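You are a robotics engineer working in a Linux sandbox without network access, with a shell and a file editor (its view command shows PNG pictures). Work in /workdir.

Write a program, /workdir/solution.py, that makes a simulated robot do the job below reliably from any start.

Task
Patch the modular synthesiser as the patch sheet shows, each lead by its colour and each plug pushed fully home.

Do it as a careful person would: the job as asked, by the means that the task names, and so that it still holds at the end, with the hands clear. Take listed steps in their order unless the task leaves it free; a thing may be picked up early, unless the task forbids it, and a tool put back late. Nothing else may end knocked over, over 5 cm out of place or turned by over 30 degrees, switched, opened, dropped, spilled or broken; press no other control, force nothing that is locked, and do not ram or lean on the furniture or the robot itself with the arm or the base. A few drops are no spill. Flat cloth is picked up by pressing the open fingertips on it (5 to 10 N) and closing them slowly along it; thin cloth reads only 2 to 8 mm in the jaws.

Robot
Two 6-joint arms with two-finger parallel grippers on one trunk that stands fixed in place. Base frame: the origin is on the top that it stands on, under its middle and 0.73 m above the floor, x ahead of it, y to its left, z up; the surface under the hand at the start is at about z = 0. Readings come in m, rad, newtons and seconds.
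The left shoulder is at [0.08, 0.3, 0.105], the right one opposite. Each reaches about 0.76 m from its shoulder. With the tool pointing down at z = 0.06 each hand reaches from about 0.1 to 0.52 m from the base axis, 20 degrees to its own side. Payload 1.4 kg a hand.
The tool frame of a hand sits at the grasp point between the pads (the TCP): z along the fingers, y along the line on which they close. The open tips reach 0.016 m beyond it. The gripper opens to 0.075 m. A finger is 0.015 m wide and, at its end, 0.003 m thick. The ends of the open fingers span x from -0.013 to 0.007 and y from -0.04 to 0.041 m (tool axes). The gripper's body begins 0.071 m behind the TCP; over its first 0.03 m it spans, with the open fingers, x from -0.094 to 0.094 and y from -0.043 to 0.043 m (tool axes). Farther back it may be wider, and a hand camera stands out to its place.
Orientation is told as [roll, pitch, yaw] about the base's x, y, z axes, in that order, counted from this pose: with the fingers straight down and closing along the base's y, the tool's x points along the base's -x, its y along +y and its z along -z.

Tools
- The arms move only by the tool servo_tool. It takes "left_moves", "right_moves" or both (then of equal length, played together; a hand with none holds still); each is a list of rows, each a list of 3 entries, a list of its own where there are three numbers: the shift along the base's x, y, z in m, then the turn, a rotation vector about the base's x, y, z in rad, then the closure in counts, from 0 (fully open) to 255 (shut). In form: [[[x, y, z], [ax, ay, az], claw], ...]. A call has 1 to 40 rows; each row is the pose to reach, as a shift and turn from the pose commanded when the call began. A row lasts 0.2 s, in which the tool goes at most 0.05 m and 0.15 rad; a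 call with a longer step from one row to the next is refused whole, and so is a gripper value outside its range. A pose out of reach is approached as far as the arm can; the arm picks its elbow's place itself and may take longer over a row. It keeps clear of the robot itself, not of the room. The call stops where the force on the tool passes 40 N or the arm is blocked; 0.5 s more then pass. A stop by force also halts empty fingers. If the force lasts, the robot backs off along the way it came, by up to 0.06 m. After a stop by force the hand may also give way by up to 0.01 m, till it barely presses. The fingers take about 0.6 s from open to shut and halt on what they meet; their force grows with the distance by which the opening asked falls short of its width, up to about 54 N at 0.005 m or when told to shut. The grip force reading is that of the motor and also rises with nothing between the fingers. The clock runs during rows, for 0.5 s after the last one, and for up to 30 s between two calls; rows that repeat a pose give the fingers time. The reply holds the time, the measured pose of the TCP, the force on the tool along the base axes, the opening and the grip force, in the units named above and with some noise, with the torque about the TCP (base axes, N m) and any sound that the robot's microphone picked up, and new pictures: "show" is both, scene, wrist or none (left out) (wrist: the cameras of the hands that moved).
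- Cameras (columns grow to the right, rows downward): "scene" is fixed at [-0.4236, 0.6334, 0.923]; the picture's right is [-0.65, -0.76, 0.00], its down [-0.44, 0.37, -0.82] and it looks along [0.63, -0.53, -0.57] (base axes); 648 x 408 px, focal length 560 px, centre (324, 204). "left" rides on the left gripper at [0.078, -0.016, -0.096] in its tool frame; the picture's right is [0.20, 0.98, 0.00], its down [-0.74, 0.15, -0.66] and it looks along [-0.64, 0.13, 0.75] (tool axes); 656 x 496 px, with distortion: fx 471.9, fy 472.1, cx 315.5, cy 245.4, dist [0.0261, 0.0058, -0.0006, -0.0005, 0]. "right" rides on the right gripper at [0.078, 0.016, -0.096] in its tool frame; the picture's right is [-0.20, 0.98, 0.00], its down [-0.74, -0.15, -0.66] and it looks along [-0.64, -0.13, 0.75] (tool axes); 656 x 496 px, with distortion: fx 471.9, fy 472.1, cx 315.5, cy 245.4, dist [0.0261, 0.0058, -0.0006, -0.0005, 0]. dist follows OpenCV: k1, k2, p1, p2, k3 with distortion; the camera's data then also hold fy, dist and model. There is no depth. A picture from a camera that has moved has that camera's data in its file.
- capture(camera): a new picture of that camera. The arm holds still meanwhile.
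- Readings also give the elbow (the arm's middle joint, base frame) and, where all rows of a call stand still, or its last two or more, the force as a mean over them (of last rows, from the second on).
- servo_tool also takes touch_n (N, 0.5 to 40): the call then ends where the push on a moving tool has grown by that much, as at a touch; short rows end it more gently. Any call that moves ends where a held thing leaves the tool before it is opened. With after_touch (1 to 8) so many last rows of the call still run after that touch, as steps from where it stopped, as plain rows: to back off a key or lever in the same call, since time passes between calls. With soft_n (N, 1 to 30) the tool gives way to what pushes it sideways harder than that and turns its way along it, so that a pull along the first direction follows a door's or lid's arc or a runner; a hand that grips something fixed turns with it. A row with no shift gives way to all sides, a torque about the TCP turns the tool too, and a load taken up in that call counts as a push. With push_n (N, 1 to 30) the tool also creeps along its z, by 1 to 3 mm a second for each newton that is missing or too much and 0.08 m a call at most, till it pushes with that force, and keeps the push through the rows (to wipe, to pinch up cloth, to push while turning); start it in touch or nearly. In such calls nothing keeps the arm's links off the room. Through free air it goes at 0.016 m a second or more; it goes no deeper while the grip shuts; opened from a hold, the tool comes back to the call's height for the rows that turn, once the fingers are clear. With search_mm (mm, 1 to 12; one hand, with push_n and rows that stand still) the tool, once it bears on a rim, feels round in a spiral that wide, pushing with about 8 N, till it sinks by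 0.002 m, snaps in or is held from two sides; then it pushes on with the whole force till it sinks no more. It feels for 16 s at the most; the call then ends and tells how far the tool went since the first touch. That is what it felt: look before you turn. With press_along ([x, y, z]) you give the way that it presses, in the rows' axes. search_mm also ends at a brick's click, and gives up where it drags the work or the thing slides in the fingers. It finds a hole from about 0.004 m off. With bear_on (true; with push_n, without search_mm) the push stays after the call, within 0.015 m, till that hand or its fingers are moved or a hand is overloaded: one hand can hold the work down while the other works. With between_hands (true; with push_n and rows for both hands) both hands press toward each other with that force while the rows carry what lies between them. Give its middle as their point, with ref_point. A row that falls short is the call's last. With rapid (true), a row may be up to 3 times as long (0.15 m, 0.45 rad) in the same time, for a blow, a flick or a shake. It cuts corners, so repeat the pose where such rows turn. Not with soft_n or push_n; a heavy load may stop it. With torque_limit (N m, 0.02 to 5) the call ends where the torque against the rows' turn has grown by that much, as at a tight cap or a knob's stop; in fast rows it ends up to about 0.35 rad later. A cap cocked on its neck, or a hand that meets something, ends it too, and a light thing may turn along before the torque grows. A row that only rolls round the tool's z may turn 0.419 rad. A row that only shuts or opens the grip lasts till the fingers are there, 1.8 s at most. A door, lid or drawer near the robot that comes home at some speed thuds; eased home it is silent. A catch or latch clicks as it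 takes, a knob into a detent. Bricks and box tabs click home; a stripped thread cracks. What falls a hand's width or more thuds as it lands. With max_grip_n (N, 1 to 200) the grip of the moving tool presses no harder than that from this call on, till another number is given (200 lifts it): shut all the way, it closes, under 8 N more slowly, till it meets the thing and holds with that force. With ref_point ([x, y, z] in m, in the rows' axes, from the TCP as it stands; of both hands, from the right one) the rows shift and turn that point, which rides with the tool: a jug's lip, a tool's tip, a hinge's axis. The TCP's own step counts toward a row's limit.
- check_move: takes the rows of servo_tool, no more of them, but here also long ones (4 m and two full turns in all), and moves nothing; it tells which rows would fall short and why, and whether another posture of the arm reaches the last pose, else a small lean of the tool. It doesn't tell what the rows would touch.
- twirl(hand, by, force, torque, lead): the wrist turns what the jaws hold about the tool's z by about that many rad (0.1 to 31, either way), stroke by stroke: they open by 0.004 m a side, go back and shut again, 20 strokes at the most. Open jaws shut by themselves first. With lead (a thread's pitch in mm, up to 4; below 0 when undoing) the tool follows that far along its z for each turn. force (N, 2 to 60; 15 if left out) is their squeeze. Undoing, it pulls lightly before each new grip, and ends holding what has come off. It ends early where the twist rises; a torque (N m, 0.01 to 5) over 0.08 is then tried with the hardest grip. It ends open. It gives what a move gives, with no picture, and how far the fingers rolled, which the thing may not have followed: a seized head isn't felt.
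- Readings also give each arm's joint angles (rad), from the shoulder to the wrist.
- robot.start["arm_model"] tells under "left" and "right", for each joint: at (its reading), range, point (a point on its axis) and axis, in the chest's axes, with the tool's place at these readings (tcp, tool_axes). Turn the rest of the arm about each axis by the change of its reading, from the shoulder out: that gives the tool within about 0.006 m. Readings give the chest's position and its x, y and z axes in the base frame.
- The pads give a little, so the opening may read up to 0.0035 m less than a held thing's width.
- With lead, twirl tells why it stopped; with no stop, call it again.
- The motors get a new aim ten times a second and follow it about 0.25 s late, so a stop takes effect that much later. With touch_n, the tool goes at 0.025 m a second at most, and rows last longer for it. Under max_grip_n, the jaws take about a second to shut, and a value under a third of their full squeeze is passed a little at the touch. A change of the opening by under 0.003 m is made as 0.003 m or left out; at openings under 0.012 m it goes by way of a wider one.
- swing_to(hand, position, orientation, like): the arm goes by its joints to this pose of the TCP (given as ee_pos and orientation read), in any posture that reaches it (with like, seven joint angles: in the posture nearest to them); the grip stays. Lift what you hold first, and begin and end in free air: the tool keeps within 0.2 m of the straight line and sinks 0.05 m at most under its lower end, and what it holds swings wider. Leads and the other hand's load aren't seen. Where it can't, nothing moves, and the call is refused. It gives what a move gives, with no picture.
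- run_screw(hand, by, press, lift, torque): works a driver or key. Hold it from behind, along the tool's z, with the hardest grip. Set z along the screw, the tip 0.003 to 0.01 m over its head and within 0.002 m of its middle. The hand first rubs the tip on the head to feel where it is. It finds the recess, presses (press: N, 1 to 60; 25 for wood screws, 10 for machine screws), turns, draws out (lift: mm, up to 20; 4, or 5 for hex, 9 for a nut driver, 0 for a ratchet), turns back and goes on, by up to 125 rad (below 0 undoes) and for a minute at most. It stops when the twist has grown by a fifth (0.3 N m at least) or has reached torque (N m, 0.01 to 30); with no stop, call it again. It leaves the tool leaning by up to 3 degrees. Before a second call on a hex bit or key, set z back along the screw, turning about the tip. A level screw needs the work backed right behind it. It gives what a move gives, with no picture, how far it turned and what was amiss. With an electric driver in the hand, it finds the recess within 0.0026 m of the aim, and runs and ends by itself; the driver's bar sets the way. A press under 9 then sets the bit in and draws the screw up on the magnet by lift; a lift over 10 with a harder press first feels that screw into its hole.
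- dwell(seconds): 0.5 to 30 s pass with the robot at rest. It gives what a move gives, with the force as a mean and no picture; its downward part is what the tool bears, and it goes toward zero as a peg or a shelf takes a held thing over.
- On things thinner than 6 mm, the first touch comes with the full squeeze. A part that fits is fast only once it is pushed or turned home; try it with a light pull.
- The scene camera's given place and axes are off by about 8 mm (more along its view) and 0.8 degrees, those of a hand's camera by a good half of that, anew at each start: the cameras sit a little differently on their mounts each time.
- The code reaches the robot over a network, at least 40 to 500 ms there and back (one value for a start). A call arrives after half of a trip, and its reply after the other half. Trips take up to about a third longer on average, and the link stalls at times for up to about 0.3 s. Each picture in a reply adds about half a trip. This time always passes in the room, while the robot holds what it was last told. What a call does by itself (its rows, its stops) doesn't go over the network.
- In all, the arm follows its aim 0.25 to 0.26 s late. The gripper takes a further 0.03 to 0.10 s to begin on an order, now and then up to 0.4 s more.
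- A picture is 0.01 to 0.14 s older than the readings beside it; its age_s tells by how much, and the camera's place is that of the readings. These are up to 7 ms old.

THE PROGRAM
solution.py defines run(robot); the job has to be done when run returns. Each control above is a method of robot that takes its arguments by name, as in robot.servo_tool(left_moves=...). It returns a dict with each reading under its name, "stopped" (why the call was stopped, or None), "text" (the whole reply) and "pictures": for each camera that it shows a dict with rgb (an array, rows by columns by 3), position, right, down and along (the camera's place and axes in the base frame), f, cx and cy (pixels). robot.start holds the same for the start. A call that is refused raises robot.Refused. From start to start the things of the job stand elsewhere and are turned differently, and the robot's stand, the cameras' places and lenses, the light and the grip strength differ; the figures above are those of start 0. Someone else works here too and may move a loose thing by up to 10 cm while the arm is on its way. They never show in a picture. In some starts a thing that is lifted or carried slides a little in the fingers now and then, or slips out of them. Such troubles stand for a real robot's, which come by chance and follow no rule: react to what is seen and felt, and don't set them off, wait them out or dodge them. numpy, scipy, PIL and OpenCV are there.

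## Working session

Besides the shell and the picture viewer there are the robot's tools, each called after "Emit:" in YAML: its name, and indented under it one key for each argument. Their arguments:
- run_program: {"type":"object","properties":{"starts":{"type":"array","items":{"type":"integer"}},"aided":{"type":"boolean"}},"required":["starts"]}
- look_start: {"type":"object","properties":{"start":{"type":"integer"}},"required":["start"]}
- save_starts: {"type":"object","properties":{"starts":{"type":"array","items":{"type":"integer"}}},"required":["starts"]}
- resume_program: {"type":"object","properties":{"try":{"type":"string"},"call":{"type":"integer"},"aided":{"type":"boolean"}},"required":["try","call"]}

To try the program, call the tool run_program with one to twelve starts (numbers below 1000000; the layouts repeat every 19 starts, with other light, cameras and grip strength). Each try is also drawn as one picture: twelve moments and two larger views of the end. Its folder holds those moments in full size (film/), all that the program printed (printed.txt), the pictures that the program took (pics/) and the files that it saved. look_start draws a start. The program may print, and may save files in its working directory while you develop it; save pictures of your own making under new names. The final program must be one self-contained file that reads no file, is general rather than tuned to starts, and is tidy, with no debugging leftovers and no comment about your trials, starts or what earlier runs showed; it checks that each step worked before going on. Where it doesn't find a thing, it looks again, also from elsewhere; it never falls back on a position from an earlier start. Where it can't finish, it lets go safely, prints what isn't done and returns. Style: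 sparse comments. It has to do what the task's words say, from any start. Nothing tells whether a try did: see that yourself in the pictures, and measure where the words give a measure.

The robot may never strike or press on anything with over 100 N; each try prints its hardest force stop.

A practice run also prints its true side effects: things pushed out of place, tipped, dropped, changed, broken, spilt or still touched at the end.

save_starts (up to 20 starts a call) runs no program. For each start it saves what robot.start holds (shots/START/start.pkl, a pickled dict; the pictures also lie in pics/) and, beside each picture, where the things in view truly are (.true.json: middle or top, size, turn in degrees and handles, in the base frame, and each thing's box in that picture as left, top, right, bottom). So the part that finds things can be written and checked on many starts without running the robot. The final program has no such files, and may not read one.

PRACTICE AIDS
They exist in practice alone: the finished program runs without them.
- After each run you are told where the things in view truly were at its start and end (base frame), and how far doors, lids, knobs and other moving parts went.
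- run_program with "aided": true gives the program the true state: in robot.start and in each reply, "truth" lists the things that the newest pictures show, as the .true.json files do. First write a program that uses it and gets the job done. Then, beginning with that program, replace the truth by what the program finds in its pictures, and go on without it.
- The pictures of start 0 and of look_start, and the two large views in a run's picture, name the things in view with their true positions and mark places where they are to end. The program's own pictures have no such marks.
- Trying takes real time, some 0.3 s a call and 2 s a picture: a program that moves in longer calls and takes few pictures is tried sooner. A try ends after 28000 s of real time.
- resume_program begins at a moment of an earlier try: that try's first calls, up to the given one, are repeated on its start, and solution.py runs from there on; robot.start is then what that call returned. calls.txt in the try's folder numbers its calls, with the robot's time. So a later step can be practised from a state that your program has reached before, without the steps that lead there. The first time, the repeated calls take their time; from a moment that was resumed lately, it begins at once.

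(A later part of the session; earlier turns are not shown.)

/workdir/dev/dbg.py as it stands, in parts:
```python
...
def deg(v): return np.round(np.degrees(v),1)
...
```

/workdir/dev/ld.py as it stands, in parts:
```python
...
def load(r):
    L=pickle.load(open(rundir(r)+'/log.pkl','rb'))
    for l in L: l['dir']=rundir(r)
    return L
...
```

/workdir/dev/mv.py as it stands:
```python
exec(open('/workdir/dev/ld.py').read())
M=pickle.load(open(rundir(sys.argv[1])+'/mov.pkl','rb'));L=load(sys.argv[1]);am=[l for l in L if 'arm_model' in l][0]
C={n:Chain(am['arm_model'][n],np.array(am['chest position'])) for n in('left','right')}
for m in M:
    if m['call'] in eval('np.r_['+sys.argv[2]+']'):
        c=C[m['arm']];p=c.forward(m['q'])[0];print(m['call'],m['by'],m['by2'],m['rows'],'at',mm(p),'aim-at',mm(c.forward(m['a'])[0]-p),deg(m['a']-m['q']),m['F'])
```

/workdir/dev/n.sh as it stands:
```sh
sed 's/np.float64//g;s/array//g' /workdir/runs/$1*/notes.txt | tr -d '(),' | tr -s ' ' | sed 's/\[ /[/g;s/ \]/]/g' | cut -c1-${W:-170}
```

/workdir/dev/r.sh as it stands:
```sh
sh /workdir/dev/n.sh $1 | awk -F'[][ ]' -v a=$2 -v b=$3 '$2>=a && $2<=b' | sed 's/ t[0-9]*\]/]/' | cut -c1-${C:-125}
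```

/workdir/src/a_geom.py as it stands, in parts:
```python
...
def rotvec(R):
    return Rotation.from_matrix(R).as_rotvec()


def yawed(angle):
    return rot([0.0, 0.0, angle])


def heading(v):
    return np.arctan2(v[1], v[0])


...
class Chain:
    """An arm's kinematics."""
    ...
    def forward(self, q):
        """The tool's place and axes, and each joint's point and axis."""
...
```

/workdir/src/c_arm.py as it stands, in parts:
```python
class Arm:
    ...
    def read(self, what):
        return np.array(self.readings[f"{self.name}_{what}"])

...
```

Emit:
run_program:
  starts: [9,3,2,6,11,17]
  aided: true

```text
start 9: the program ran to its end; ended at 790 s after 479 calls; force stops 0; side effects: none; picture: runs/024_start9/film.png
truly, at the start (base frame, m): red patch lead middle [0.552, 0.393, 0.003]; red patch plug middle [0.518, 0.302, 0.006], turned 159.0 degrees; red patch plug middle [0.557, 0.287, 0.006], turned 159.0 degrees; yellow patch lead middle [0.597, -0.347, 0.003]; yellow patch plug middle [0.603, -0.245, 0.006], turned 165.0 degrees; yellow patch plug middle [0.644, -0.256, 0.006], turned 165.0 degrees; blue patch lead middle [0.524, -0.392, 0.003]; blue patch plug middle [0.502, -0.292, 0.006], turned -179.0 degrees; blue patch plug middle [0.544, -0.292, 0.006], turned -179.0 degrees; green patch lead middle [0.424, 0.384, 0.003]; green patch plug middle [0.429, 0.282, 0.006], turned -166.0 degrees; green patch plug middle [0.469, 0.292, 0.006], turned -166.0 degrees; orange patch lead middle [0.418, -0.353, 0.003]; orange patch plug middle [0.426, -0.251, 0.006], turned 164.0 degrees; orange patch plug middle [0.466, -0.262, 0.006], turned 164.0 degrees; purple patch lead middle [0.6, 0.46, 0.003]
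truly, at the end (base frame, m): red patch lead middle [0.552, 0.393, 0.003]; red patch plug middle [0.518, 0.302, 0.006], turned 159.0 degrees; red patch plug middle [0.557, 0.287, 0.006], turned 159.0 degrees; yellow patch lead middle [0.521, -0.094, 0.056]; blue patch lead middle [0.418, 0.034, 0.078]; blue patch plug middle [0.361, 0.017, 0.063], turned -79.0 degrees; blue patch plug middle [0.412, -0.021, 0.063], turned -71.0 degrees; green patch lead middle [0.424, 0.384, 0.003]; green patch plug middle [0.429, 0.282, 0.006], turned -166.0 degrees; green patch plug middle [0.469, 0.292, 0.006], turned -166.0 degrees; orange patch lead middle [0.403, -0.015, 0.081]; orange patch plug middle [0.342, -0.044, 0.064], turned -54.0 degrees; orange patch plug middle [0.429, -0.071, 0.063], turned -92.0 degrees; purple patch lead middle [0.6, 0.46, 0.003]; purple patch plug middle [0.578, 0.36, 0.006], turned 179.0 degrees; purple patch plug middle [0.62, 0.36, 0.006], turned 179.0 degrees
truly, parts that move: cooler swing button slides from 0 (shut) to 1 (open) mm: -0 at the start, -0 to -0 on the way, -0 at the end; seventh cooler louvre turns from 0 (shut) to 35 (open) degrees: 0 at the start, 0 to 0 on the way, 0 at the end; cooler cool button slides from 0 (shut) to 1 (open) mm: -0 at the start, -0 to -0 on the way, -0 at the end; cooler speed button slides from 0 (shut) to 1 (open) mm: -0 at the start, -0 to -0 on the way, -0 at the end; cooler power button slides from 0 (shut) to 1 (open) mm: -0 at the start, -0 to -0 on the way, -0 at the end
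gave up {13: 'orange', 12: 'orange', 10: 'blue', 8: 'blue'}

start 3: the program ran to its end; ended at 790 s after 519 calls; force stops 0; side effects: none; picture: runs/024_start3/film.png
truly, at the start (base frame, m): red patch lead middle [0.449, 0.485, 0.003]; red patch plug middle [0.461, 0.383, 0.006], turned -162.0 degrees; red patch plug middle [0.501, 0.396, 0.006], turned -162.0 degrees; yellow patch lead middle [0.548, -0.285, 0.003]; blue patch lead middle [0.517, -0.33, 0.005]; blue patch plug middle [0.468, -0.238, 0.006], turned -161.0 degrees; blue patch plug middle [0.513, -0.229, 0.006], turned -167.0 degrees; green patch lead middle [0.38, 0.448, 0.003]; green patch plug middle [0.37, 0.346, 0.006], turned -173.0 degrees; green patch plug middle [0.412, 0.351, 0.006], turned -173.0 degrees; orange patch lead middle [0.377, -0.319, 0.003]; orange patch plug middle [0.37, -0.217, 0.006], turned 172.0 degrees; orange patch plug middle [0.412, -0.223, 0.006], turned 172.0 degrees; purple patch lead middle [0.561, 0.444, 0.003]; purple patch plug middle [0.538, 0.345, 0.006], turned 179.0 degrees; purple patch plug middle [0.58, 0.344, 0.006], turned 179.0 degrees
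truly, at the end (base frame, m): red patch lead middle [0.449, 0.485, 0.003]; red patch plug middle [0.461, 0.383, 0.006], turned -162.0 degrees; red patch plug middle [0.501, 0.396, 0.006], turned -162.0 degrees; yellow patch lead middle [0.548, -0.285, 0.003]; yellow patch plug middle [0.554, -0.182, 0.006], turned 166.0 degrees; yellow patch plug middle [0.593, -0.193, 0.006], turned 166.0 degrees; blue patch lead middle [0.517, -0.33, 0.005]; blue patch plug middle [0.468, -0.238, 0.006], turned -161.0 degrees; blue patch plug middle [0.513, -0.229, 0.006], turned -167.0 degrees; green patch lead middle [0.332, 0.176, 0.079]; green patch plug middle [0.278, 0.273, 0.01], turned 57.0 degrees; green patch plug middle [0.264, 0.095, 0.063], turned 111.0 degrees; orange patch plug middle [0.283, -0.064, 0.063], turned -133.0 degrees; purple patch lead middle [0.561, 0.444, 0.003]; purple patch plug middle [0.538, 0.345, 0.006], turned 179.0 degrees; purple patch plug middle [0.58, 0.344, 0.006], turned 179.0 degrees
truly, parts that move: cooler swing button slides from 0 (shut) to 1 (open) mm: -0 at the start, -0 to -0 on the way, -0 at the end; cooler cool button slides from 0 (shut) to 1 (open) mm: -0 at the start, -0 to -0 on the way, -0 at the end; cooler speed button slides from 0 (shut) to 1 (open) mm: -0 at the start, -0 to -0 on the way, -0 at the end
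gave up {13: 'orange', 6: 'green'}

start 2: the program ran to its end; ended at 681 s after 386 calls; force stops 0; side effects: none; picture: runs/024_start2/film.png
truly, at the start (base frame, m): red patch lead middle [0.421, 0.352, 0.003]; red patch plug middle [0.402, 0.251, 0.006], turned -179.0 degrees; red patch plug middle [0.444, 0.252, 0.006], turned -179.0 degrees; yellow patch lead middle [0.534, -0.461, 0.003]; yellow patch plug middle [0.496, -0.366, 0.006], turned -170.0 degrees; yellow patch plug middle [0.537, -0.359, 0.006], turned -170.0 degrees; blue patch lead middle [0.453, -0.415, 0.003]; blue patch plug middle [0.41, -0.322, 0.006], turned -167.0 degrees; blue patch plug middle [0.451, -0.312, 0.006], turned -167.0 degrees; green patch lead middle [0.329, 0.35, 0.003]; green patch plug middle [0.326, 0.247, 0.006], turned -170.0 degrees; green patch plug middle [0.367, 0.255, 0.006], turned -170.0 degrees; orange patch lead middle [0.353, -0.389, 0.003]; orange patch plug middle [0.332, -0.289, 0.006], turned 180.0 degrees; orange patch plug middle [0.374, -0.289, 0.006], turned -180.0 degrees; purple patch lead middle [0.558, 0.387, 0.003]
truly, at the end (base frame, m): red patch lead middle [0.421, 0.352, 0.003]; red patch plug middle [0.402, 0.251, 0.006], turned -179.0 degrees; red patch plug middle [0.444, 0.252, 0.006], turned -179.0 degrees; yellow patch lead middle [0.534, -0.461, 0.003]; yellow patch plug middle [0.496, -0.366, 0.006], turned -169.0 degrees; yellow patch plug middle [0.537, -0.359, 0.006], turned -170.0 degrees; blue patch lead middle [0.288, -0.137, 0.066]; blue patch plug middle [0.241, -0.243, 0.008], turned -24.0 degrees; blue patch plug middle [0.217, -0.101, 0.063], turned -91.0 degrees; green patch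 lead middle [0.329, 0.35, 0.003]; green patch plug middle [0.326, 0.247, 0.006], turned -170.0 degrees; green patch plug middle [0.367, 0.255, 0.006], turned -170.0 degrees; orange patch lead middle [0.185, -0.217, 0.057]; orange patch plug middle [0.195, -0.248, 0.006], turned 102.0 degrees; orange patch plug middle [0.213, -0.153, 0.063], turned -126.0 degrees; purple patch lead middle [0.558, 0.387, 0.003]
gave up {13: 'orange', 10: 'blue'}

start 6: the program ran to its end; ended at 1019 s after 611 calls; force stops 0; side effects: none; picture: runs/024_start6/film.png
truly, at the start (base frame, m): red patch lead middle [0.572, 0.397, 0.003]; red patch plug middle [0.557, 0.296, 0.006], turned -176.0 degrees; red patch plug middle [0.599, 0.299, 0.006], turned -176.0 degrees; yellow patch lead middle [0.691, -0.406, 0.003]; yellow patch plug middle [0.645, -0.315, 0.006], turned -165.0 degrees; yellow patch plug middle [0.685, -0.304, 0.006], turned -165.0 degrees; blue patch lead middle [0.583, -0.387, 0.003]; blue patch plug middle [0.555, -0.288, 0.006], turned -176.0 degrees; blue patch plug middle [0.597, -0.285, 0.006], turned -176.0 degrees; green patch lead middle [0.511, 0.4, 0.003]; green patch plug middle [0.479, 0.302, 0.006], turned 173.0 degrees; green patch plug middle [0.52, 0.298, 0.006], turned 173.0 degrees; orange patch lead middle [0.503, -0.339, 0.003]; orange patch plug middle [0.482, -0.239, 0.006], turned 180.0 degrees; orange patch plug middle [0.524, -0.239, 0.006], turned -180.0 degrees; purple patch lead middle [0.647, 0.396, 0.003]
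truly, at the end (base frame, m): red patch lead middle [0.411, 0.07, 0.085]; red patch plug middle [0.382, 0.141, 0.063], turned 128.0 degrees; red patch plug middle [0.376, 0.037, 0.063], turned 127.0 degrees; yellow patch lead middle [0.361, -0.299, 0.004]; yellow patch plug middle [0.307, -0.222, 0.016], turned -163.0 degrees; yellow patch plug middle [0.318, -0.204, 0.006], turned -139.0 degrees; blue patch lead middle [0.394, -0.147, 0.061]; blue patch plug middle [0.282, -0.202, 0.008], turned -69.0 degrees; blue patch plug middle [0.37, -0.067, 0.063], turned -131.0 degrees; green patch lead middle [0.347, -0.066, 0.083]; green patch plug middle [0.33, -0.116, 0.063], turned 94.0 degrees; green patch plug middle [0.339, 0.04, 0.063], turned 130.0 degrees; orange patch lead middle [0.324, -0.135, 0.083]; orange patch plug middle [0.296, -0.062, 0.063], turned -70.0 degrees; orange patch plug middle [0.367, -0.118, 0.063], turned -109.0 degrees; purple patch lead middle [0.647, 0.396, 0.003]
truly, parts that move: cooler swing button slides from 0 (shut) to 1 (open) mm: -0 at the start, -0 to -0 on the way, -0 at the end; seventh cooler louvre turns from 0 (shut) to 35 (open) degrees: 0 at the start, 0 to 0 on the way, 0 at the end; cooler cool button slides from 0 (shut) to 1 (open) mm: -0 at the start, -0 to -0 on the way, -0 at the end
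gave up {13: 'orange', 12: 'orange', 6: 'green', 14: 'green', 0: 'red', 5: 'red', 10: 'blue'}

start 11: the program ran to its end; ended at 483 s after 328 calls; force stops 0; side effects: none; picture: runs/024_start11/film.png
truly, at the start (base frame, m): red patch lead middle [0.419, 0.455, 0.004]; red patch plug middle [0.402, 0.353, 0.007], turned -177.0 degrees; red patch plug middle [0.439, 0.356, 0.006], turned 180.0 degrees; yellow patch lead middle [0.485, -0.376, 0.003]; yellow patch plug middle [0.503, -0.275, 0.006], turned 158.0 degrees; yellow patch plug middle [0.542, -0.291, 0.006], turned 158.0 degrees; blue patch lead middle [0.413, -0.375, 0.003]; blue patch plug middle [0.415, -0.272, 0.006], turned 167.0 degrees; blue patch plug middle [0.456, -0.282, 0.006], turned 167.0 degrees; green patch lead middle [0.368, 0.392, 0.005]; green patch plug middle [0.363, 0.291, 0.006], turned 164.0 degrees; orange patch lead middle [0.332, -0.356, 0.003]; orange patch plug middle [0.32, -0.254, 0.006], turned 175.0 degrees; orange patch plug middle [0.362, -0.258, 0.006], turned 175.0 degrees; purple patch lead middle [0.486, 0.395, 0.003]; purple patch plug middle [0.489, 0.293, 0.006], turned -167.0 degrees
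truly, at the end (base frame, m): red patch lead middle [0.286, 0.402, 0.004]; yellow patch lead middle [0.485, -0.376, 0.003]; yellow patch plug middle [0.503, -0.275, 0.006], turned 158.0 degrees; yellow patch plug middle [0.542, -0.291, 0.006], turned 158.0 degrees; blue patch lead middle [0.413, -0.381, 0.003]; blue patch plug middle [0.41, -0.281, 0.006], turned 168.0 degrees; blue patch plug middle [0.455, -0.283, 0.006], turned 166.0 degrees; green patch lead middle [0.304, 0.096, 0.057]; green patch plug middle [0.318, 0.231, 0.014], turned 3.0 degrees; green patch plug middle [0.222, 0.059, 0.063], turned 124.0 degrees; orange patch lead middle [0.244, -0.171, 0.045]; orange patch plug middle [0.259, -0.098, 0.063], turned -133.0 degrees; orange patch plug middle [0.245, -0.219, 0.006], turned -142.0 degrees; purple patch lead middle [0.486, 0.395, 0.003]; modular synthesiser middle [0.237, 0.033, 0.037], turned -90.0 degrees; brown work board middle [0.237, 0.033, 0.004], turned -90.0 degrees
truly, parts that move: cooler swing button slides from 0 (shut) to 1 (open) mm: -0 at the start, -0 to -0 on the way, -0 at the end; cooler cool button slides from 0 (shut) to 1 (open) mm: -0 at the start, -0 to -0 on the way, -0 at the end; cooler speed button slides from 0 (shut) to 1 (open) mm: -0 at the start, -0 to -0 on the way, -0 at the end
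gave up {13: 'orange', 6: 'green'}

start 17: the program ran to its end; ended at 960 s after 539 calls; force stops 0; side effects: none; picture: runs/024_start17/film.png
truly, at the start (base frame, m): red patch lead middle [0.498, 0.459, 0.003]; red patch plug middle [0.492, 0.358, 0.006], turned -168.0 degrees; red patch plug middle [0.534, 0.362, 0.006], turned -170.0 degrees; yellow patch lead middle [0.644, -0.361, 0.003]; yellow patch plug middle [0.621, -0.261, 0.006], turned -179.0 degrees; yellow patch plug middle [0.663, -0.26, 0.006], turned -179.0 degrees; blue patch lead middle [0.559, -0.347, 0.003]; blue patch plug middle [0.54, -0.247, 0.006], turned 179.0 degrees; blue patch plug middle [0.582, -0.247, 0.006], turned 179.0 degrees; green patch lead middle [0.462, 0.389, 0.004]; green patch plug middle [0.438, 0.288, 0.006], turned 176.0 degrees; green patch plug middle [0.477, 0.289, 0.006], turned 178.0 degrees; orange patch lead middle [0.446, -0.352, 0.003]; orange patch plug middle [0.427, -0.252, 0.006], turned 179.0 degrees; orange patch plug middle [0.469, -0.253, 0.006], turned 179.0 degrees; purple patch lead middle [0.569, 0.383, 0.003]
truly, at the end (base frame, m): red patch lead middle [0.269, 0.328, 0.004]; red patch plug middle [0.255, 0.418, 0.006], turned 175.0 degrees; red patch plug middle [0.233, 0.424, 0.008], turned -153.0 degrees; yellow patch lead middle [0.394, -0.061, 0.053]; yellow patch plug middle [0.319, -0.015, 0.063], turned -37.0 degrees; blue patch lead middle [0.346, -0.025, 0.078]; blue patch plug middle [0.318, -0.067, 0.063], turned -107.0 degrees; blue patch plug middle [0.282, -0.014, 0.063], turned -154.0 degrees; green patch lead middle [0.302, -0.068, 0.112]; green patch plug middle [0.279, -0.118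, 0.063], turned 103.0 degrees; green patch plug middle [0.284, 0.038, 0.063], turned 132.0 degrees; orange patch lead middle [0.269, -0.082, 0.107]; orange patch plug middle [0.243, -0.064, 0.063], turned -91.0 degrees; orange patch plug middle [0.316, -0.119, 0.063], turned -129.0 degrees; purple patch lead middle [0.569, 0.383, 0.003]; purple patch plug middle [0.601, 0.286, 0.006], turned -150.0 degrees
truly, parts that move: cooler swing button slides from 0 (shut) to 1 (open) mm: -0 at the start, -0 to -0 on the way, -0 at the end; cooler cool button slides from 0 (shut) to 1 (open) mm: -0 at the start, -0 to -0 on the way, -0 at the end
gave up {13: 'orange', 12: 'orange', 10: 'blue', 8: 'blue', 7: 'yellow', 6: 'green', 14: 'green'}
```

```bash
cd /workdir; python3 dev/s.py 024 | cut -c1-250; grep -h calib runs/024*/notes.txt | awk '{print $5}' | sort -n | tail -3
```

```text
== 024_start11 gave up {13: 'orange', 6: 'green'}
45 orange p21 f H60/0 l g10.6 (-3,14,63° t60) W (-5,15,47° t45) W (-6,16,41° t38) I13az-30... @1.3 v-4 P15 snap OK
86 orange p34 f f H76/6 l g10.8 (-4,18,61° t68 s28) W (-6,18,43° t40) I12az-20.... @0.9 v-3 v-8 < ["right hand out of reach, approached as far as the ar> P15 < ["right hand out of reach, approached as far as the ar> P22 < ["right hand out of reach, a
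195 orange p78 < ['right hand out of reach, approached as far as the ar> f < ['right hand out of reach, approached as far as the ar> H60/0 < ['right hand out of reach, approached as far as the ar> < ['right hand out of reach, approached as far as the
216 orange p85 < ['right hand out of reach, approached as far as the ar> f f < ['right hand out of reach, approached as far as the ar> f < ['right hand out of reach, approached as far as the ar> H60/0 < ['right hand out of reach, approached as far as
228 orange p91 < ['right hand out of reach, approached as far as the ar> f < ['right hand out of reach, approached as far as the ar> H46/0 < ['right hand out of reach, approached as far as the ar> < ['right hand out of reach, approached as far as the
243 orange p95 < ['right hand out of reach, approached as far as the ar> f < ['right hand out of reach, approached as far as the ar> H46/0 < ['right hand out of reach, approached as far as the ar> l g0.0 < ['right hand out of reach, approached as far
258 green p100 f H60/0 l g10.6 (-3,14,59° t60) < ['heard: thud']> W (-6,16,37° t34) I6az20... @0.3 v-4 P15 snap OK
292 green p111 f H92/5 l l g0.0 R1 FAIL
308 green p116 f H84/2 l l l g0.0 R0 FAIL
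== 024_start17 gave up {13: 'orange', 12: 'orange', 10: 'blue', 8: 'blue', 7: 'yellow', 6: 'green', 14: 'green'}
45 orange p21 f H60/0 l g10.6 (-1,14,58° t60) W (-4,16,33° t32) I13az-30..... @1.1 v-2 v-7 P22 snap OK
86 orange p35 f f f H32/0 l l g10.8 (1,16,59° t68) W (-4,20,32° t30) I12az-30... @1.3 v-3 v-8 P15 snap OK
129 blue p50 f H60/0 H60/0 l g10.6 (-0,14,60° t60) W (-5,18,34° t32) I10az-30.... @0.1 v-4 P15 snap OK
167 blue p63 f H60/0 l g10.5 (-2,13,58° t57) W (-6,17,38° t36) I8az-30... @0.2 v-4 P15 snap OK
201 yellow p74 f H68/2 l g9.9 (-3,20,60° t67) W (-6,23,38° t36) I7az0.... @3.8 v0.. @3.3 v0. @4.3 v0.. @4.3 v0 lostFalse laid R2 FAIL
259 yellow p95 f H60/0 l g10.6 (-5,12,58° t60) W (-6,13,58° t58) W (-6,13,58° t58) W (-6,12,54° t54) laid R1 FAIL
298 yellow p106 f H60/1 l g10.6 (-7,14,58° t59) W (-9,14,44° t42) I7az-0....................... @3.2 v0 (-8,14,43° t41) I7az40.... @0.3 v-3 v-9 P15 snap OK
389 yellow p144 f f H76/4 H92/14 H32/3 l? g0.0 R3 FAIL
408 yellow p151 f R1 FAIL
412 yellow p153 f H120/21 l l l g0.0 R1 FAIL
433 green p159 f H60/0 l g10.6 (-2,14,62° t60) W (-5,16,32° t30) I6az30.... @1.2 v-3 v-9 P15 snap OK
471 green p172 f H76/2 l g10.6 (-5,13,67° t50 s27) W (-5,13,41° t39) I14az10... @0.3 v-4 P15 snap OK
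505 red p183 f f f H60-none R2 FAIL
515 red p188 f f f f f f f f f f f f f R0 FAIL
== 024_start2 gave up {13: 'orange', 10: 'blue'}
47 orange p22 f H60/0 l g10.7 (-2,13,64° t60) W (-6,16,35° t32) I13az-30.... @1.1 v-3 v-8 P22 snap OK
86 orange p35 f f H46/5 H92/9 l g10.9 (-10,13,85° t88 s25) W (-12,16,39° t82 s23) (-12,16,43° t82 s23) (-12,16,41° t82 s24) (-12,16,39° t83 s24) laid R2 FAIL
120 orange p47 f H60/1 l g10.7 (-5,12,74° t74) W (-6,14,53° t64) W (-7,15,52° t62 s28) W (-7,14,53° t60) laid R1 FAIL
158 orange p58 f H68/1 l g10.7 (-7,15,75° t74) W (-8,15,54° t66) W (-9,16,55° t62 s28) W (-9,16,53° t58) laid R1 FAIL
196 orange p69 f H68/1 l g10.5 (-8,14,77° t75) W (-8,15,53° t71) W (-9,16,54° t63) W (-10,16,53° t62) laid R0 FAIL
234 orange p80 f H60/1 l g10.5 (-7,16,67° t70 s29) W (-9,18,54° t60 s26) W (-8,17,55° t52 s28) W (-8,17,55° t54 s29) laid R1 FAIL
273 blue p91 f H68/1 l g10.7 (-4,14,59° t69 s28) W (-8,17,42° t38) I10az-30... @0.4 v-4 P34 (-8,16,43° t37 s28) I10az-10... @0.4 v-5 P34 (-8,16,42° t38 s28) I10az10.... @1.1 v-4 P22 snap OK
346 blue p115 f H76/2 l l l g0.0 R1 FAIL
366 blue p121 f H76/2 l l l g0.0 R2 FAIL
== 024_start3 gave up {13: 'orange', 6: 'green'}
45 orange p21 f H68/1 l g10.6 (-2,14,61° t68) W (-4,16,58° t63) W (-4,15,59° t63) W (-4,16,57° t62) laid R1 FAIL
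84 orange p32 f H60/0 l g10.6 (-3,14,56° t58) W (-4,15,50° t58) W (-4,15,56° t57) W (-4,15,56° t57) laid R0 FAIL
123 orange p43 f H60/0 l g10.7 (-1,14,54° t52) W (-2,15,48° t47) W (-3,13,39° t38) I13az-30.... @0.5 v-4 P15 snap OK
166 orange p57 f H60/0 l l l g10.7 (-7,11,56° t56) W (-8,12,56° t58) W (-9,13,49° t58) W (-9,13,50° t58) I12az-20... @0.9 v-0 v-0... @2.0 v0 v0.. @1.4 v0 v0.... @1.2 v-0 v-0 lostFalse (-8,12,56° t58) laid R2 FAIL
259 orange p92 f H76/1 l l l g10.7 (-4,10,66° t62) W (-4,11,57° t58) W (-4,12,57° t58) W (-4,11,55° t56) laid R0 FAIL
303 orange p105 f H84/2 l g10.7 (-8,14,83° t80) W (-9,16,49° t81) W (-9,16,50° t80) W (-9,16,50° t80) I12az-23... @1.2 v-4 P34 (-17,8,52° t111 s23) (-10,11,67° t110 s24) (-17,8,52° t111 s23) laid R0 FAIL
364 green p124 f H68/1 l g10.6 (-3,14,70° t68 s29) W (-6,16,43° t40) I6az30...... @1.0 v-3 v-9 P15 snap OK
406 green p139 f H32/0 l l l g0.0 R1 FAIL
426 green p145 f H32/0 H68/1 H32/0 l g10.4 (-4,15,57° t60 s29) W (-6,18,46° t44) W (-9,21,40° t36) I14az10... @0.4 v-4 P34 (-9,20,41° t35) I14az-11..... @0.9 v-4 P28 < ["left hand out of reach, approached as far as the arm> P34 (-9,20,40° t36) I14az-
== 024_start6 gave up {13: 'orange', 12: 'orange', 6: 'green', 14: 'green', 0: 'red', 5: 'red', 10: 'blue'}
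61 orange p28 f H60/0 l g10.6 (-2,14,57° t60) W (-5,16,33° t30) I13az-30...... @0.5 v-4 P15 snap OK
101 orange p42 f f H68/1 l l l g10.7 (3,14,62° t62) W (-2,17,30° t28) I12az-30... @0.8 v-2....... @0.4 v3 v3... @0.7 v-2 v-7 P28 snap OK
176 green p70 f H68/1 l g10.7 (-5,15,58° t68) W (-8,17,42° t38) I6az30..... @1.1 v-4 P15 snap OK
214 green p83 f H32/0 l l l g0.0 R1 FAIL
234 green p89 f H68/1 H60/1 l g10.6 (-8,15,64° t72 s28) W (-10,16,52° t61) W (-9,15,56° t54) W (-8,14,50° t49) I14az9.... @2.1 v-4 P15 snap OK
286 red p106 f H60/0 l g10.7 (-4,15,58° t62) W (-8,17,39° t36) I0az30.... @0.9 v-5 P22 snap OK
323 red p118 f H68/1 H84/3 l l l g10.7 (-4,18,76° t76) W (-8,20,41° t36) I5az-70.... @0.9 v-4 P22 <stopped in row 5 (left hand): the arm was blocked; the > P28 snap OK
369 blue p133 f H68/1 l g10.4 (-4,17,61° t67) W (-7,21,39° t38) I10az-30.... @0.9 v-4 P15 snap OK
405 blue p145 f H76/1 l g10.6 (-9,12,58° t58) W (-11,16,54° t58) W (-11,16,53° t56) W (-11,16,52° t56) laid R1 FAIL
443 blue p156 f H68/1 l g10.7 (-5,14,60° t68) W (-7,15,46° t64) W (-7,16,53° t56) W (-7,15,56° t54) laid R0 FAIL
481 blue p167 f H60-none R0 FAIL
487 blue p170 f H68/1 l g10.7 (-7,14,63° t68) W (-10,17,58° t68) W (-10,17,55° t66) W (-9,16,59° t64) laid R1 FAIL
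525 blue p181 f H68/1 l g10.7 (-6,15,59° t68) W (-8,16,57° t64) W (-8,16,50° t58) W (-6,13,55° t54) laid R0 FAIL
564 yellow p192 f H84/3 l g10.6 (-8,18,87° t86) W (-11,21,44° t86) I7az-13... @0.8 v-7 P34 (-15,18,36° t110 s24) (-18,18,50° t109 s24) (-16,15,51° t110 s23) laid R0 FAIL
== 024_start9 gave up {13: 'orange', 12: 'orange', 10: 'blue', 8: 'blue'}
45 orange p21 f H60/0 l g10.6 (-2,12,58° t60) W (-3,13,56° t57) W (-6,16,38° t35) I13az-30... @0.6 v-4 P15 snap OK
86 orange p34 f f H68/1 < ['the right forearm leant on something, up to 6 N']> < ['the right forearm leant on something, up to 5 N']> l l l g10.6 (10,13,74° t73) W (4,16,27° t24) I12az-30... @1.0 v2 v2.. @1.2 v-3 v-8 P15 snap OK
140 blue p53 f H76/1 l g10.6 (-5,14,78° t76) W-nofind R48 W (-7,15,56° t62) W (-8,16,50° t48) I10az11.... @2.0 v-4 P15 <stopped in row 7 (right hand): the arm was blocked; the> P22 snap OK
188 blue p69 f f H84/5 H120/10 l? g10.6 laid R1 FAIL
208 blue p75 f H84/3 l g10.6 (-7,16,80° t76) W (-10,18,52° t50) W (-10,18,50° t46) W (-10,18,50° t46) I8az-19.... @0.9 v-4 P15 snap OK
258 yellow p91 f H60/0 l g10.6 (-2,14,58° t60) W (-5,16,34° t32) I7az-30........ @1.2 v-2 v-7 P34 (-5,16,35° t33) I7az20.... @1.1 v0 v-7 P28 <stopped in row 4 (right hand): the arm was blocked; the> P34 (-5,16,36° t33) I7az70........... @1.4 v-3 v-8 
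379 yellow p136 f < ['right hand out of reach, approached as far as the ar> f < ['right hand out of reach, approached as far as the ar> f f f f f f f < ['right hand out of reach, approached as far as the ar> R? R? < ['right hand out of reach, approac
399 yellow p146 f < ['right hand out of reach, approached as far as the ar> f < ['right hand out of reach, approached as far as the ar> f f f f f < ["right hand out of reach, approached as far as the ar> f f < ["right hand out of reach, approached as
419 yellow p156 f < ['right hand out of reach, approached as far as the ar> f < ['right hand out of reach, approached as far as the ar> f f f f f < ["right hand out of reach, approached as far as the ar> f f < ['right hand out of reach, approached as
439 yellow p166 f < ['right hand out of reach, approached as far as the ar> f < ['right hand out of reach, approached as far as the ar> f f f f < ["right hand out of reach, approached as far as the ar> f < ['right hand out of reach, approached as far
459 yellow p176 f < ['right hand out of reach, approached as far as the ar> f < ['right hand out of reach, approached as far as the ar> f f f f f < ['right hand out of reach, approached as far as the ar> f f < ['right hand out of reach, approached as
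17.9
20.17
20.22
```

```bash
cd /workdir; for r in 3 6 2 17; do grep -h -E '\] +(wipe|wiped|hold) ' runs/024_start$r/notes.txt | awk '/ wipe /{w=$0} / wiped /{v=$0;n=1} / hold /{if(n){print w"|"v"|"p"->"$NF};n=0;p=$NF}' | sed -E 's/\[[0-9]+ c([0-9]+) t[0-9]+\] +wipe /\1 /; s/found \[[^]]*\]//; s/\[[0-9]+ c[0-9]+ t[0-9]+\] +wiped//; s/array|np.float64|[()]//g' | tr -s ' ' | head -14; echo; done
```

```text
59 0.045, [20. , 16.2] 26 | [ 41.7 -22.1 -10.2] [ 4. -2. 1.9] 6.4 0.0116|68.0->63.0
66 0.0, [20. , 13.3] 26 | [ -6. -20.3 -10.2] [ 2.9 -2.3 3.4] 7.0 0.0116|63.0->63.0
73 0.0, [20. , 13.6] 26 | [ -5. -20.6 -10. ] [ 3. -2. 1.7] 7.7 0.0116|63.0->62.0
98 0.0, [20. , 11.5] 26 | [ -4. -20. -11.5] [ 2.6 -2.3 2.3] 6.6 0.0116|58.5->58.0
105 0.0, [20. , 5.5] 26 | [ -3.2 -19.1 -11.7] [ 1.7 -0.9 1.4] 7.7 0.0116|58.0->57.0
112 0.0, [20., 11.] 26 | [ -5.2 -19. -11.8] [ 3.4 -2.2 2.4] 7.6 0.0116|57.0->57.0
137 0.0, [20. , 8.9] 26 | [ -6.5 -19.2 -10.6] [-1.5 -2.2 0.2] 7.0 0.0116|52.5->47.0
144 0.0, [20. , 3.5] 26 | [ -4.8 -15.2 -9.4] [ 1.2 -1. 2.1] 7.0 0.0117|47.0->38.0
185 0.0, [20. , 11.1] 26 | [ -5.1 -16.3 -10.3] [ 0.8 -3.3 0.6] 6.4 0.0116|56.5->58.5
192 0.0, [20. , 11.3] 26 | [ -5. -16.1 -8.6] [ 1.7 -1.7 1.6] 5.9 0.0116|58.5->58.5
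199 0.0, [20. , 3.9] 26 | [ -2.9 -16. -9.6] [ 2.8 -0.4 1.4] 6.4 0.0116|58.5->57.5
278 0.045, [20., 20.] 26 | [ 41.9 -20.1 -12.1] [ 3.1 -1.5 2.9] 5.9 0.0116|61.5->58.5
285 0.0, [20., 12.] 26 | [ -5.3 -19.1 -11.6] [ 2.4 -0.9 1.9] 6.9 0.0116|58.5->58.5
292 0.0, [20. , 12.2] 26 | [ -5.7 -18.3 -11.2] [ 1.1 -3.4 1.5] 6.3 0.0116|58.5->56.5

75 0.0, [ 5. , 12.1] 26 | [-2.2 -7.3 -8.5] [ 3.2 -0.2 2.6] 6.0 0.0116|59.5->30.5
123 0.0, [ 5. , 17.4] 26 | [-3.3 -8. -9.5] [ 1.9 -0.5 1.1] 5.1 0.0116|61.5->27.5
190 0.0, [ 5. , 13.2] 26 | [-1.5 11.5 -8. ] [2.9 2. 0.7] 7.4 0.0118|67.5->38.5
249 0.0, [ 5. , 19.3] 26 | [-3. 17.3 -8. ] [4.9 2. 2.4] 6.6 0.0116|72.0->61.0
256 0.0, [5. , 7.5] 26 | [-3. 14.7 -7.2] [3. 2.5 2.1] 7.4 0.0115|61.0->53.5
263 0.0, [ 5. , 11.1] 26 | [-1.8 13.3 -7.9] [1.4 2. 2.3] 7.3 0.0115|53.5->49.0
300 0.0, [ 5. , 13.1] 26 | [-2.5 10. -6.9] [4.9 0.8 2.8] 6.2 0.0116|61.5->36.0
344 0.0, [ 5., 20.] 26 | [-2. 9.5 -8.3] [5.6 0. 2.2] 5.2 0.0116|75.5->36.5
383 0.0, [ 5. , 15.9] 26 | [-3.4 -8.8 -9.7] [ 4.3 -1.5 1. ] 6.3 0.0114|67.0->37.5
418 0.0, [ 5. , 13.3] 26 | [ -5.2 -12.6 -10. ] [4.6 0.4 2. ] 7.0 0.0115|58.5->57.5
425 0.0, [5. , 8.7] 26 | [ -4.8 -12.4 -8.1] [ 2.7 -0.9 0.7] 7.1 0.0115|57.5->55.5
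432 0.0, [5. , 8.1] 26 | [ -3.9 -12.3 -9.2] [ 3.5 -0.8 2.6] 6.2 0.0115|55.5->55.5
456 0.0, [ 5. , 14.5] 26 | [ -5.7 -18.1 -7.9] [ 2.8 -3. 1.7] 6.9 0.0115|67.5->64.0
463 0.0, [5. , 1.1] 26 | [ -4.7 -15.9 -5.5] [-3.1 -6.9 0.5] 6.2 0.0116|64.0->56.5

61 0.045, [ 5. , 18.6] 26 | [37.7 -9.3 -7.6] [ 1. -1.3 2.9] 4.6 0.0118|60.0->32.5
103 0.045, [ 5., 13.] 26 | [ 38.3 -15. -6.6] [ 0.4 -4.7 3.2] 7.1 0.0113|88.0->82.5
133 0.045, [ 5., 13.] 26 | [ 37.5 -19. -8.7] [ 1.5 -3.6 4.3] 5.8 0.0115|74.5->64.0
140 0.045, [5. , 8.1] 26 | [ 37. -17.7 -7.3] [ 2.5 -3.3 2.9] 5.4 0.0115|64.0->61.5
147 0.045, [5. , 7.2] 26 | [ 36.8 -17.6 -6.4] [ 2.1 -2.3 3.2] 7.6 0.0115|61.5->59.5
171 0.045, [ 5., 13.] 26 | [ 36. -18.2 -8.9] [ 1.8 -4.4 3.8] 5.8 0.0115|74.0->66.5
178 0.045, [5. , 9.5] 26 | [ 37.7 -17.3 -7.9] [ 0.8 -1.4 3.7] 5.6 0.0115|66.5->62.5
185 0.045, [ 5., 10.] 26 | [ 37.9 -16.2 -5.8] [ 1.2 -1. 3.4] 5.4 0.0115|62.5->58.5
209 0.045, [ 5., 13.] 26 | [ 36.8 -19.3 -6.4] [ 2.4 -2.5 3.1] 5.3 0.0115|75.0->71.0
216 0.045, [5. , 7.6] 26 | [ 37.8 -17. -5.8] [ 1.1 -2.6 2.6] 6.4 0.0115|71.0->63.0
223 0.045, [5., 9.] 26 | [ 37.6 -16.5 -7.1] [ 1.2 -3.1 2.7] 6.4 0.0115|63.0->61.5
247 0.045, [ 5., 13.] 26 | [ 37.2 -16.6 -8.6] [ 0.1 -1.8 2.8] 5.1 0.0115|69.5->60.5
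254 0.045, [5. , 9.5] 26 | [ 38.2 -13.4 -7. ] [ 2.2 -1.5 2.1] 5.4 0.0115|60.5->52.0
261 0.045, [5. , 9.6] 26 | [ 39.5 -13.8 -6.7] [ 2.6 -0.5 3. ] 7.1 0.0115|52.0->54.0

59 0.0, [ 5. , 13.1] 26 | [-2.9 -9.8 -6.5] [ 2.2 -0.6 4.7] 5.0 0.0116|59.5->31.5
106 0.0, [ 5. , 14.1] 26 | [ -2.4 -10. -4.7] [-0.2 -4.7 1.1] 5.0 0.0116|68.5->29.5
145 0.0, [ 5. , 14.8] 26 | [ -3.4 -10.4 -7.6] [ 3. -0.8 3.1] 5.4 0.0116|60.0->31.5
180 0.0, [ 5., 13.] 26 | [ -4.9 -11. -7.6] [-1.6 -1.8 -0.7] 5.0 0.0118|57.0->35.5
215 0.0, [ 5. , 14.5] 26 | [ -2.4 -10.4 -6. ] [ 1.2 -1. 4.3] 6.4 0.0108|67.0->36.5
273 0.0, [ 5. , 13.3] 26 | [ -4.4 -18.7 -8.9] [ 2.2 -1.1 3.2] 5.9 0.0115|60.5->58.5
280 0.0, [ 5. , 13.5] 26 | [ -4.8 -18.3 -8.3] [ 4.5 -1.8 2.3] 6.7 0.0113|58.5->57.5
287 0.0, [ 5. , 13.2] 26 | [ -5. -16.4 -8.7] [ 2.8 -1.5 3. ] 6.4 0.0116|57.5->54.5
312 0.0, [ 5., 13.] 26 | [ -3.9 -10.5 -7.3] [ 4.7 -0.2 3. ] 4.8 0.0116|59.0->41.5
447 0.0, [ 5. , 17.4] 26 | [-3.3 9.4 -6.9] [1.3 1.4 3. ] 5.2 0.0116|59.5->30.5
484 0.0, [ 5., 20.] 26 | [-3.7 12.3 -7.5] [1.2 2.1 1.9] 5.2 0.0116|50.5->39.0
```

```bash
cd /workdir; grep -m3 'out of reach' runs/024_start11/notes.txt; grep -m2 'out of reach' runs/024_start9/notes.txt; grep -h blocked runs/024*/notes.txt | head -2; python3 dev/mv.py 024_start11 118:130,194:200
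```

```text
[46 c120 t178] said  ["right hand out of reach, approached as far as the arm can: row 1 (row 1: the arm would meet the robot's body; short by 0.004 m and 0.017 rad)"]
[46 c121 t179] said  ["right hand out of reach, approached as far as the arm can: row 1 (row 1: the arm would meet the robot's body; short by 0.006 m and 0.017 rad)"]
[46 c122 t180] said  ["right hand out of reach, approached as far as the arm can: row 1 (row 1: the arm would meet the robot's body; short by 0.008 m and 0.035 rad)"]
[130 c364 t621] said  ["right hand out of reach, approached as far as the arm can: row 13 (row 13: the arm can't take that pose from this posture; short by 0.01 m and 0.122 r"]
[131 c366 t622] said  ["right hand out of reach, approached as far as the arm can: row 1 (row 1: the arm can't take that pose from this posture; short by 0.02 m and 0.017 rad"]
[142 c385 t658] said stopped in row 6 (right hand): the arm was blocked; the commanded pose is now the measured one ['heard: snap']
[131 c363 t550] said stopped in row 5 (left hand): the arm was blocked; the commanded pose is now the measured one []
118 insert plug_in 5 at [176.3 -38.6  79. ] aim-at [-20.1  -0.1 -24.3] [-0.1  1.6  2.1 -2.7 -7.2 -0.5] [ 0.5 -1.4 10.1]
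120 press insert 1 at [175.9 -38.2  78.6] aim-at [-23.1   0.8 -30.7] [ 0.   2.7  2.2 -3.1 -8.3  0.1] [ 0.3  0.2 11.6]
121 press insert 3 at [175.9 -38.2  78.6] aim-at [-34.9   1.  -44.4] [  0.1   4.    3.3  -4.7 -12.1   0.2] [ 1.2 -0.2 11.5]
122 press insert 2 at [175.9 -38.3  78.5] aim-at [-44.9   0.8 -55.1] [  0.2   5.1   4.1  -6.  -15.4   0.2] [ 1.3  0.7 12.7]
123 press insert 2 at [175.9 -38.3  78.5] aim-at [-55.    0.2 -65.3] [  0.2   6.1   5.1  -7.3 -18.7   0.3] [ 1.1  1.5 13.3]
124 press insert 7 at [206.2 -38.  117.6] aim-at [-30.2  -0.3 -35.1] [  0.8   2.5   2.   -1.  -10.3   2.9] [-1.   3.2 -0.9]
126 insert plug_in 13 at [242.1 -21.7 197.1] aim-at [-33.5  -1.9 -35. ] [  1.9   2.7   0.3   5.7 -10.2   7.9] [-1.1  2.2  0. ]
127 travel measure 14 at [ 264.5 -184.7  141.4] aim-at [-34.5  -1.3 -41.4] [-3.5 -0.3 10.6 -3.3 -9.  -3.8] [2.1 1.5 2.4]
129 travel insert 17 at [211.  -46.4 153.1] aim-at [-33.3  -0.7 -39.9] [ 3.9  7.9 -2.2 10.  -3.9 12.7] [0.  4.8 2.4]
194 travel look_at 13 at [ 259.  -246.1  163.9] aim-at [-102.9  192.1   18.3] [ 52.1   4.5  -8.   -8.1  25.3 122.6] [-0.8 -3.  -2.7]
196 travel look_at 8 at [ 314.3 -327.9  129.1] aim-at [-78.9  90.8  -9.3] [ 14.4 -18.5  19.7 -11.4   6.  100.4] [-5.8  0.6 -2.2]
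198 travel hover 8 at [ 316.1 -329.1  123. ] aim-at [-52.2  85.9 -53.1] [ -7.5   1.8  21.  -12.6 -14.6 115.4] [-0.2  1.2 -0.4]
```

```bash
cd /workdir; C=150 sh dev/r.sh 024_start2 98 106 | grep -v 'off.*tilt.*XX' | grep -E 'DOWN|press|true'; echo; C=150 sh dev/r.sh 024_start3 153 175 | grep -E 'DOWN|press|true|said|insert'; echo; C=150 sh dev/r.sh 024_start9 103 132 | grep -E 'DOWN|press|true|said|insert'
```

```text
[100 c301] off [0.9 -0.4 -4.1] DOWN tilt 0.8 shift [-1.4 -3.6 -2.1] [0.9 2.9 5.1] [-0.1 -0.2 -0.2 0.1 -0. 0.]
[100 c302] press 15 [0.2 -1.9 12.4]
[100 c303] press 22 [2.1 -0.8 20.]
[100 c304] press 28 [2.2 -2.9 24.9]
[100 c305] press 34 [2.3 -2.5 31.5]
[101 c307] true [0.218 -0.099 0.067] -134 4 [0.042 0.093]
[102 c310] hold [-8.1 -1. 16.3] [42.6 0.3] 27.8 [1. 1. 1. 0. 0.] 0.0107 true 37.0
[106 c319] off [0.3 -0.4 -4.7] DOWN tilt 0.4 shift [-0.4 -2.4 -2.5] [0.5 0.1 6.] [-0.1 0. -0.4 0.4 0. -0.1]
[106 c320] press 15 [1.5 3. 12.8]
[106 c321] press 22 [3.3 0.4 21.2]
[106 c322] press 28 [2. -0.2 27.3]
[106 c323] press 34 [2.3 0.2 34.4]

[154 c455] hold [-9.4 0.8 20.7] [39.7 -0.6] 34.6 [1. 1. 1. 0. 0.] 0.0106 true 35.5
[154 c455] insert green 14 az 9.5 tip [7.8 0.5 41.4]
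[158 c464] off [1.6 0.8 -4.] DOWN tilt 1.6 shift [-0.8 -0.8 3.] [-0.3 2.8 3.7] [0. 0.1 -0.1 0. 0. 0.]
[158 c465] press 15 [0.5 2.6 11.4]
[158 c466] press 22 [0.1 -0.3 23.]
[158 c467] press 28 [2.3 -1.6 26.3]
[158 c468] press 34 [0.7 2.8 31.7]
[159 c470] true [0.25 -0.062 0.069] 93 5 [0.043 0.094]
[160 c473] hold [-9.2 0.7 20.5] [40.7 -1.] 32 [1. 1. 1. 0. 0.] 0.0106 true 35.0
[160 c473] insert green 14 az -10.8 tip [8.3 0.3 40.8]
[166 c486] off [1.1 0.2 -3.8] DOWN tilt 1.2 shift [-5.5 -0.4 2.9] [1.4 -1. 4.6] [0.1 -0.1 -0.4 0.4 0.1 0.3]
[166 c487] press 15 [0.5 -3.4 15.2]
[166 c488] press 22 [0. 1.5 21.9]
[166 c489] press 28 [1.6 3.2 25.1]
[166 c490] said ["left hand out of reach approached as far as the arm can: row 4 row 4: the arm would meet the robot's body; short by 0.006 m and 0.01
[166 c490] press 34 [1.5 0.2 30.8]
[167 c492] true [0.244 -0.06 0.069] 72 6 [0.044 0.095]
[168 c495] hold [-8.9 0.7 20.1] [40.5 -1.] 33 [1. 1. 1. 0. 0.] 0.0106 true 35.5
[168 c495] insert green 14 az -30.8 tip [8.5 0.3 40.5]
[172 c504] off [0.8 -0. -4.2] DOWN tilt 1.5 shift [-3.8 -0.6 2.7] [-0.2 -2.4 6.4] [-0.2 0.1 -0.6 0.8 -0.3 0.1]
[172 c505] press 15 [0. 1.9 12.6]
[172 c506] press 22 [0.8 -2. 21.8]
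[172 c507] press 28 [-0.1 0.4 27.5]
[172 c508] press 34 [1.4 -3.7 33.3]
[173 c510] true [0.244 -0.059 0.07] 52 6 [0.044 0.095]
[174 c513] hold [-8.9 0.8 20.2] [40.9 -1.] 32.4 [1. 1. 1. 0. 0.] 0.0106 true 35.5

[105 c296] off [-0.5 1.3 -2.2] DOWN tilt 2.5 shift [-1.8 -1.4 -3.4] [0.1 0.6 4.4] [-0.1 -0.1 0.4 0.6 -0. 0.2]
[106 c298] off [-0.4 1.3 -7.1] DOWN tilt 2.2 shift [-3.2 -0.7 -5.] [2.7 3.2 11.5] [-0.1 -0.1 0.4 0.6 -0. 0.2]
[106 c299] press 15 [-1.1 -2.6 12.9]
[106 c300] press 22 [0.2 -0.1 20.6]
[106 c301] press 28 [1.7 1. 25.9]
[106 c302] press 34 [0.9 -0.6 30.5]
[107 c304] true [0.386 0.0 0.066] -107 1 [0.041 0.092]
[108 c307] hold [-5.3 -0.4 15.8] [35.2 0.2] 32.6 [1. 1. 1. 0. 0.] 0.0106 true 33.0
[108 c307] insert yellow 7 az 20.2 tip [10.2 -0.3 37.7]
[113 c318] off [0.6 0.5 0.5] DOWN tilt 1.7 shift [0. -0.1 -3.6] [-1.5 -1.3 3.5] [0. 0.1 0. -0.1 0.1 0.1]
[114 c320] off [-1.5 0.3 -6.9] DOWN tilt 0.4 shift [-3.5 -0.3 -5.8] [-1.3 -0.4 9.4] [0. 0.1 0. -0.1 0.1 0.1]
[114 c321] press 15 [0.8 0.5 13.2]
[114 c322] press 22 [0.8 -0.9 19.]
[114 c323] press 28 [2.6 2.9 22.8]
[114 c324] said stopped in row 4 right hand: the arm was blocked; the commanded pose is now the measured one []
[114 c324] press 34 [-0.9 -0.4 7.6]
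[115 c326] true [0.386 0.0 0.069] -59 1 [0.044 0.094]
[116 c329] hold [-5.2 -0.4 15.6] [36.4 0.5] 34.2 [1. 1. 1. 0. 0.] 0.0106 true 33.0
[116 c329] insert yellow 7 az 70.4 tip [10.7 -0.2 37.2]
[128 c354] off [-0.8 -1.1 -3.4] DOWN tilt 2 shift [-3. 2.1 -2.8] [0. -0.3 4.9] [-0.6 -0.6 -1.5 0.2 -1.2 0.1]
[129 c356] off [-0.7 -1.1 -7.8] DOWN tilt 3.6 shift [-5.1 0.7 -6.7] [0.4 -0.3 17.9] [-0.6 -0.6 -1.5 0.2 -1.2 0.1]
[129 c357] press 15 [-0.8 -3.6 19.9]
[129 c358] press 22 [0.9 -2.2 25.6]
[129 c359] press 28 [-2.6 -5.4 32.]
[129 c360] press 34 [3.9 1.1 6.3]
[130 c362] true [0.387 0.002 0.068] -9 5 [0.043 0.094]
[130 c364] said ["right hand out of reach approached as far as the arm can: row 13 row 13: the arm can't take that pose from this posture; short by 0.
[131 c365] hold [-5.9 -0.5 16.9] [39.4 0.7] 35.6 [1. 1. 1. 0. 0.] 0.0106 true 46.0
[131 c366] said ["right hand out of reach approached as far as the arm can: row 1 row 1: the arm can't take that pose from this posture; short by 0.02
[131 c368] said ['heard: thud']
[131 c369] said ["right hand out of reach approached as far as the arm can: row 4 row 4: the arm can't take that pose from this posture; short by 0.01
[131 c370] said ["right hand out of reach approached as far as the arm can: row 1 row 1: the arm can't take that pose from this posture; short by 0.02
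[132 c372] said ["right hand out of reach approached as far as the arm can: row 1 row 1: the arm can't take that pose from this posture; short by 0.01
```

```bash
cd /workdir; cat > dev/t32.py <<'E'
exec(open('/workdir/dev/ld.py').read())
for d in sorted(glob.glob('/workdir/runs/'+sys.argv[1]+'*')):
    r=d.split('/')[-1];M=pickle.load(open(d+'/mov.pkl','rb'));L=load(r);am=[l for l in L if 'arm_model' in l][0]
    C={n:Chain(am['arm_model'][n],np.array(am['chest position'])) for n in('left','right')}
    txt=open(d+'/notes.txt').read();snaps=[int(c) for c in re.findall(r'c(\d+) t\d+\] said.*snap',txt)]
    ins=[(int(c),j,np.fromstring(t,sep=' ')/1000) for c,j,t in re.findall(r'c(\d+) t\d+\] insert \w+ (\d+) .*tip \[(.*?)\]',txt)]
    line=None
    for i,m in enumerate(M):
        if m['by']=='creep' and m['by2']=='insert' and M[i+1]['by']=='insert':
            c,j,tip=[x for x in ins if x[0]<m['call']][-1];p0,R0=C[m['arm']].forward(m['q']);A=yawed(heading(-R0[:,0]));line=f"{r[4:]} c{m['call']} j{j}:";k=i+1;n=0
            while M[k]['by'] in('insert','press') and M[k]['F'][2]>(8 if k>i+1 else -9):
                p,R=C[m['arm']].forward(M[k]['q']);w=deg(rotvec(R@R0.T)@A);n+=M[k]['by']=='press'
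                line+=f" {M[k]['F'][2]:.0f}N z{1000*(p+R@tip-p0-R0@tip)[2]:.0f} ({w[0]:.0f},{w[1]:.0f})"+('*' if M[k]['call'] in snaps else '')+' |';k+=1
            if n: print(line)
E
python3 dev/t32.py 024
```

```text
Traceback (most recent call last):
  File "/workdir/dev/t32.py", line 10, in <module>
    c,j,tip=[x for x in ins if x[0]<m['call']][-1];p0,R0=C[m['arm']].forward(m['q']);A=yawed(heading(-R0[:,0]));line=f"{r[4:]} c{m['call']} j{j}:";k=i+1;n=0
                                                   ^^^^^
ValueError: too many values to unpack (expected 2)
```

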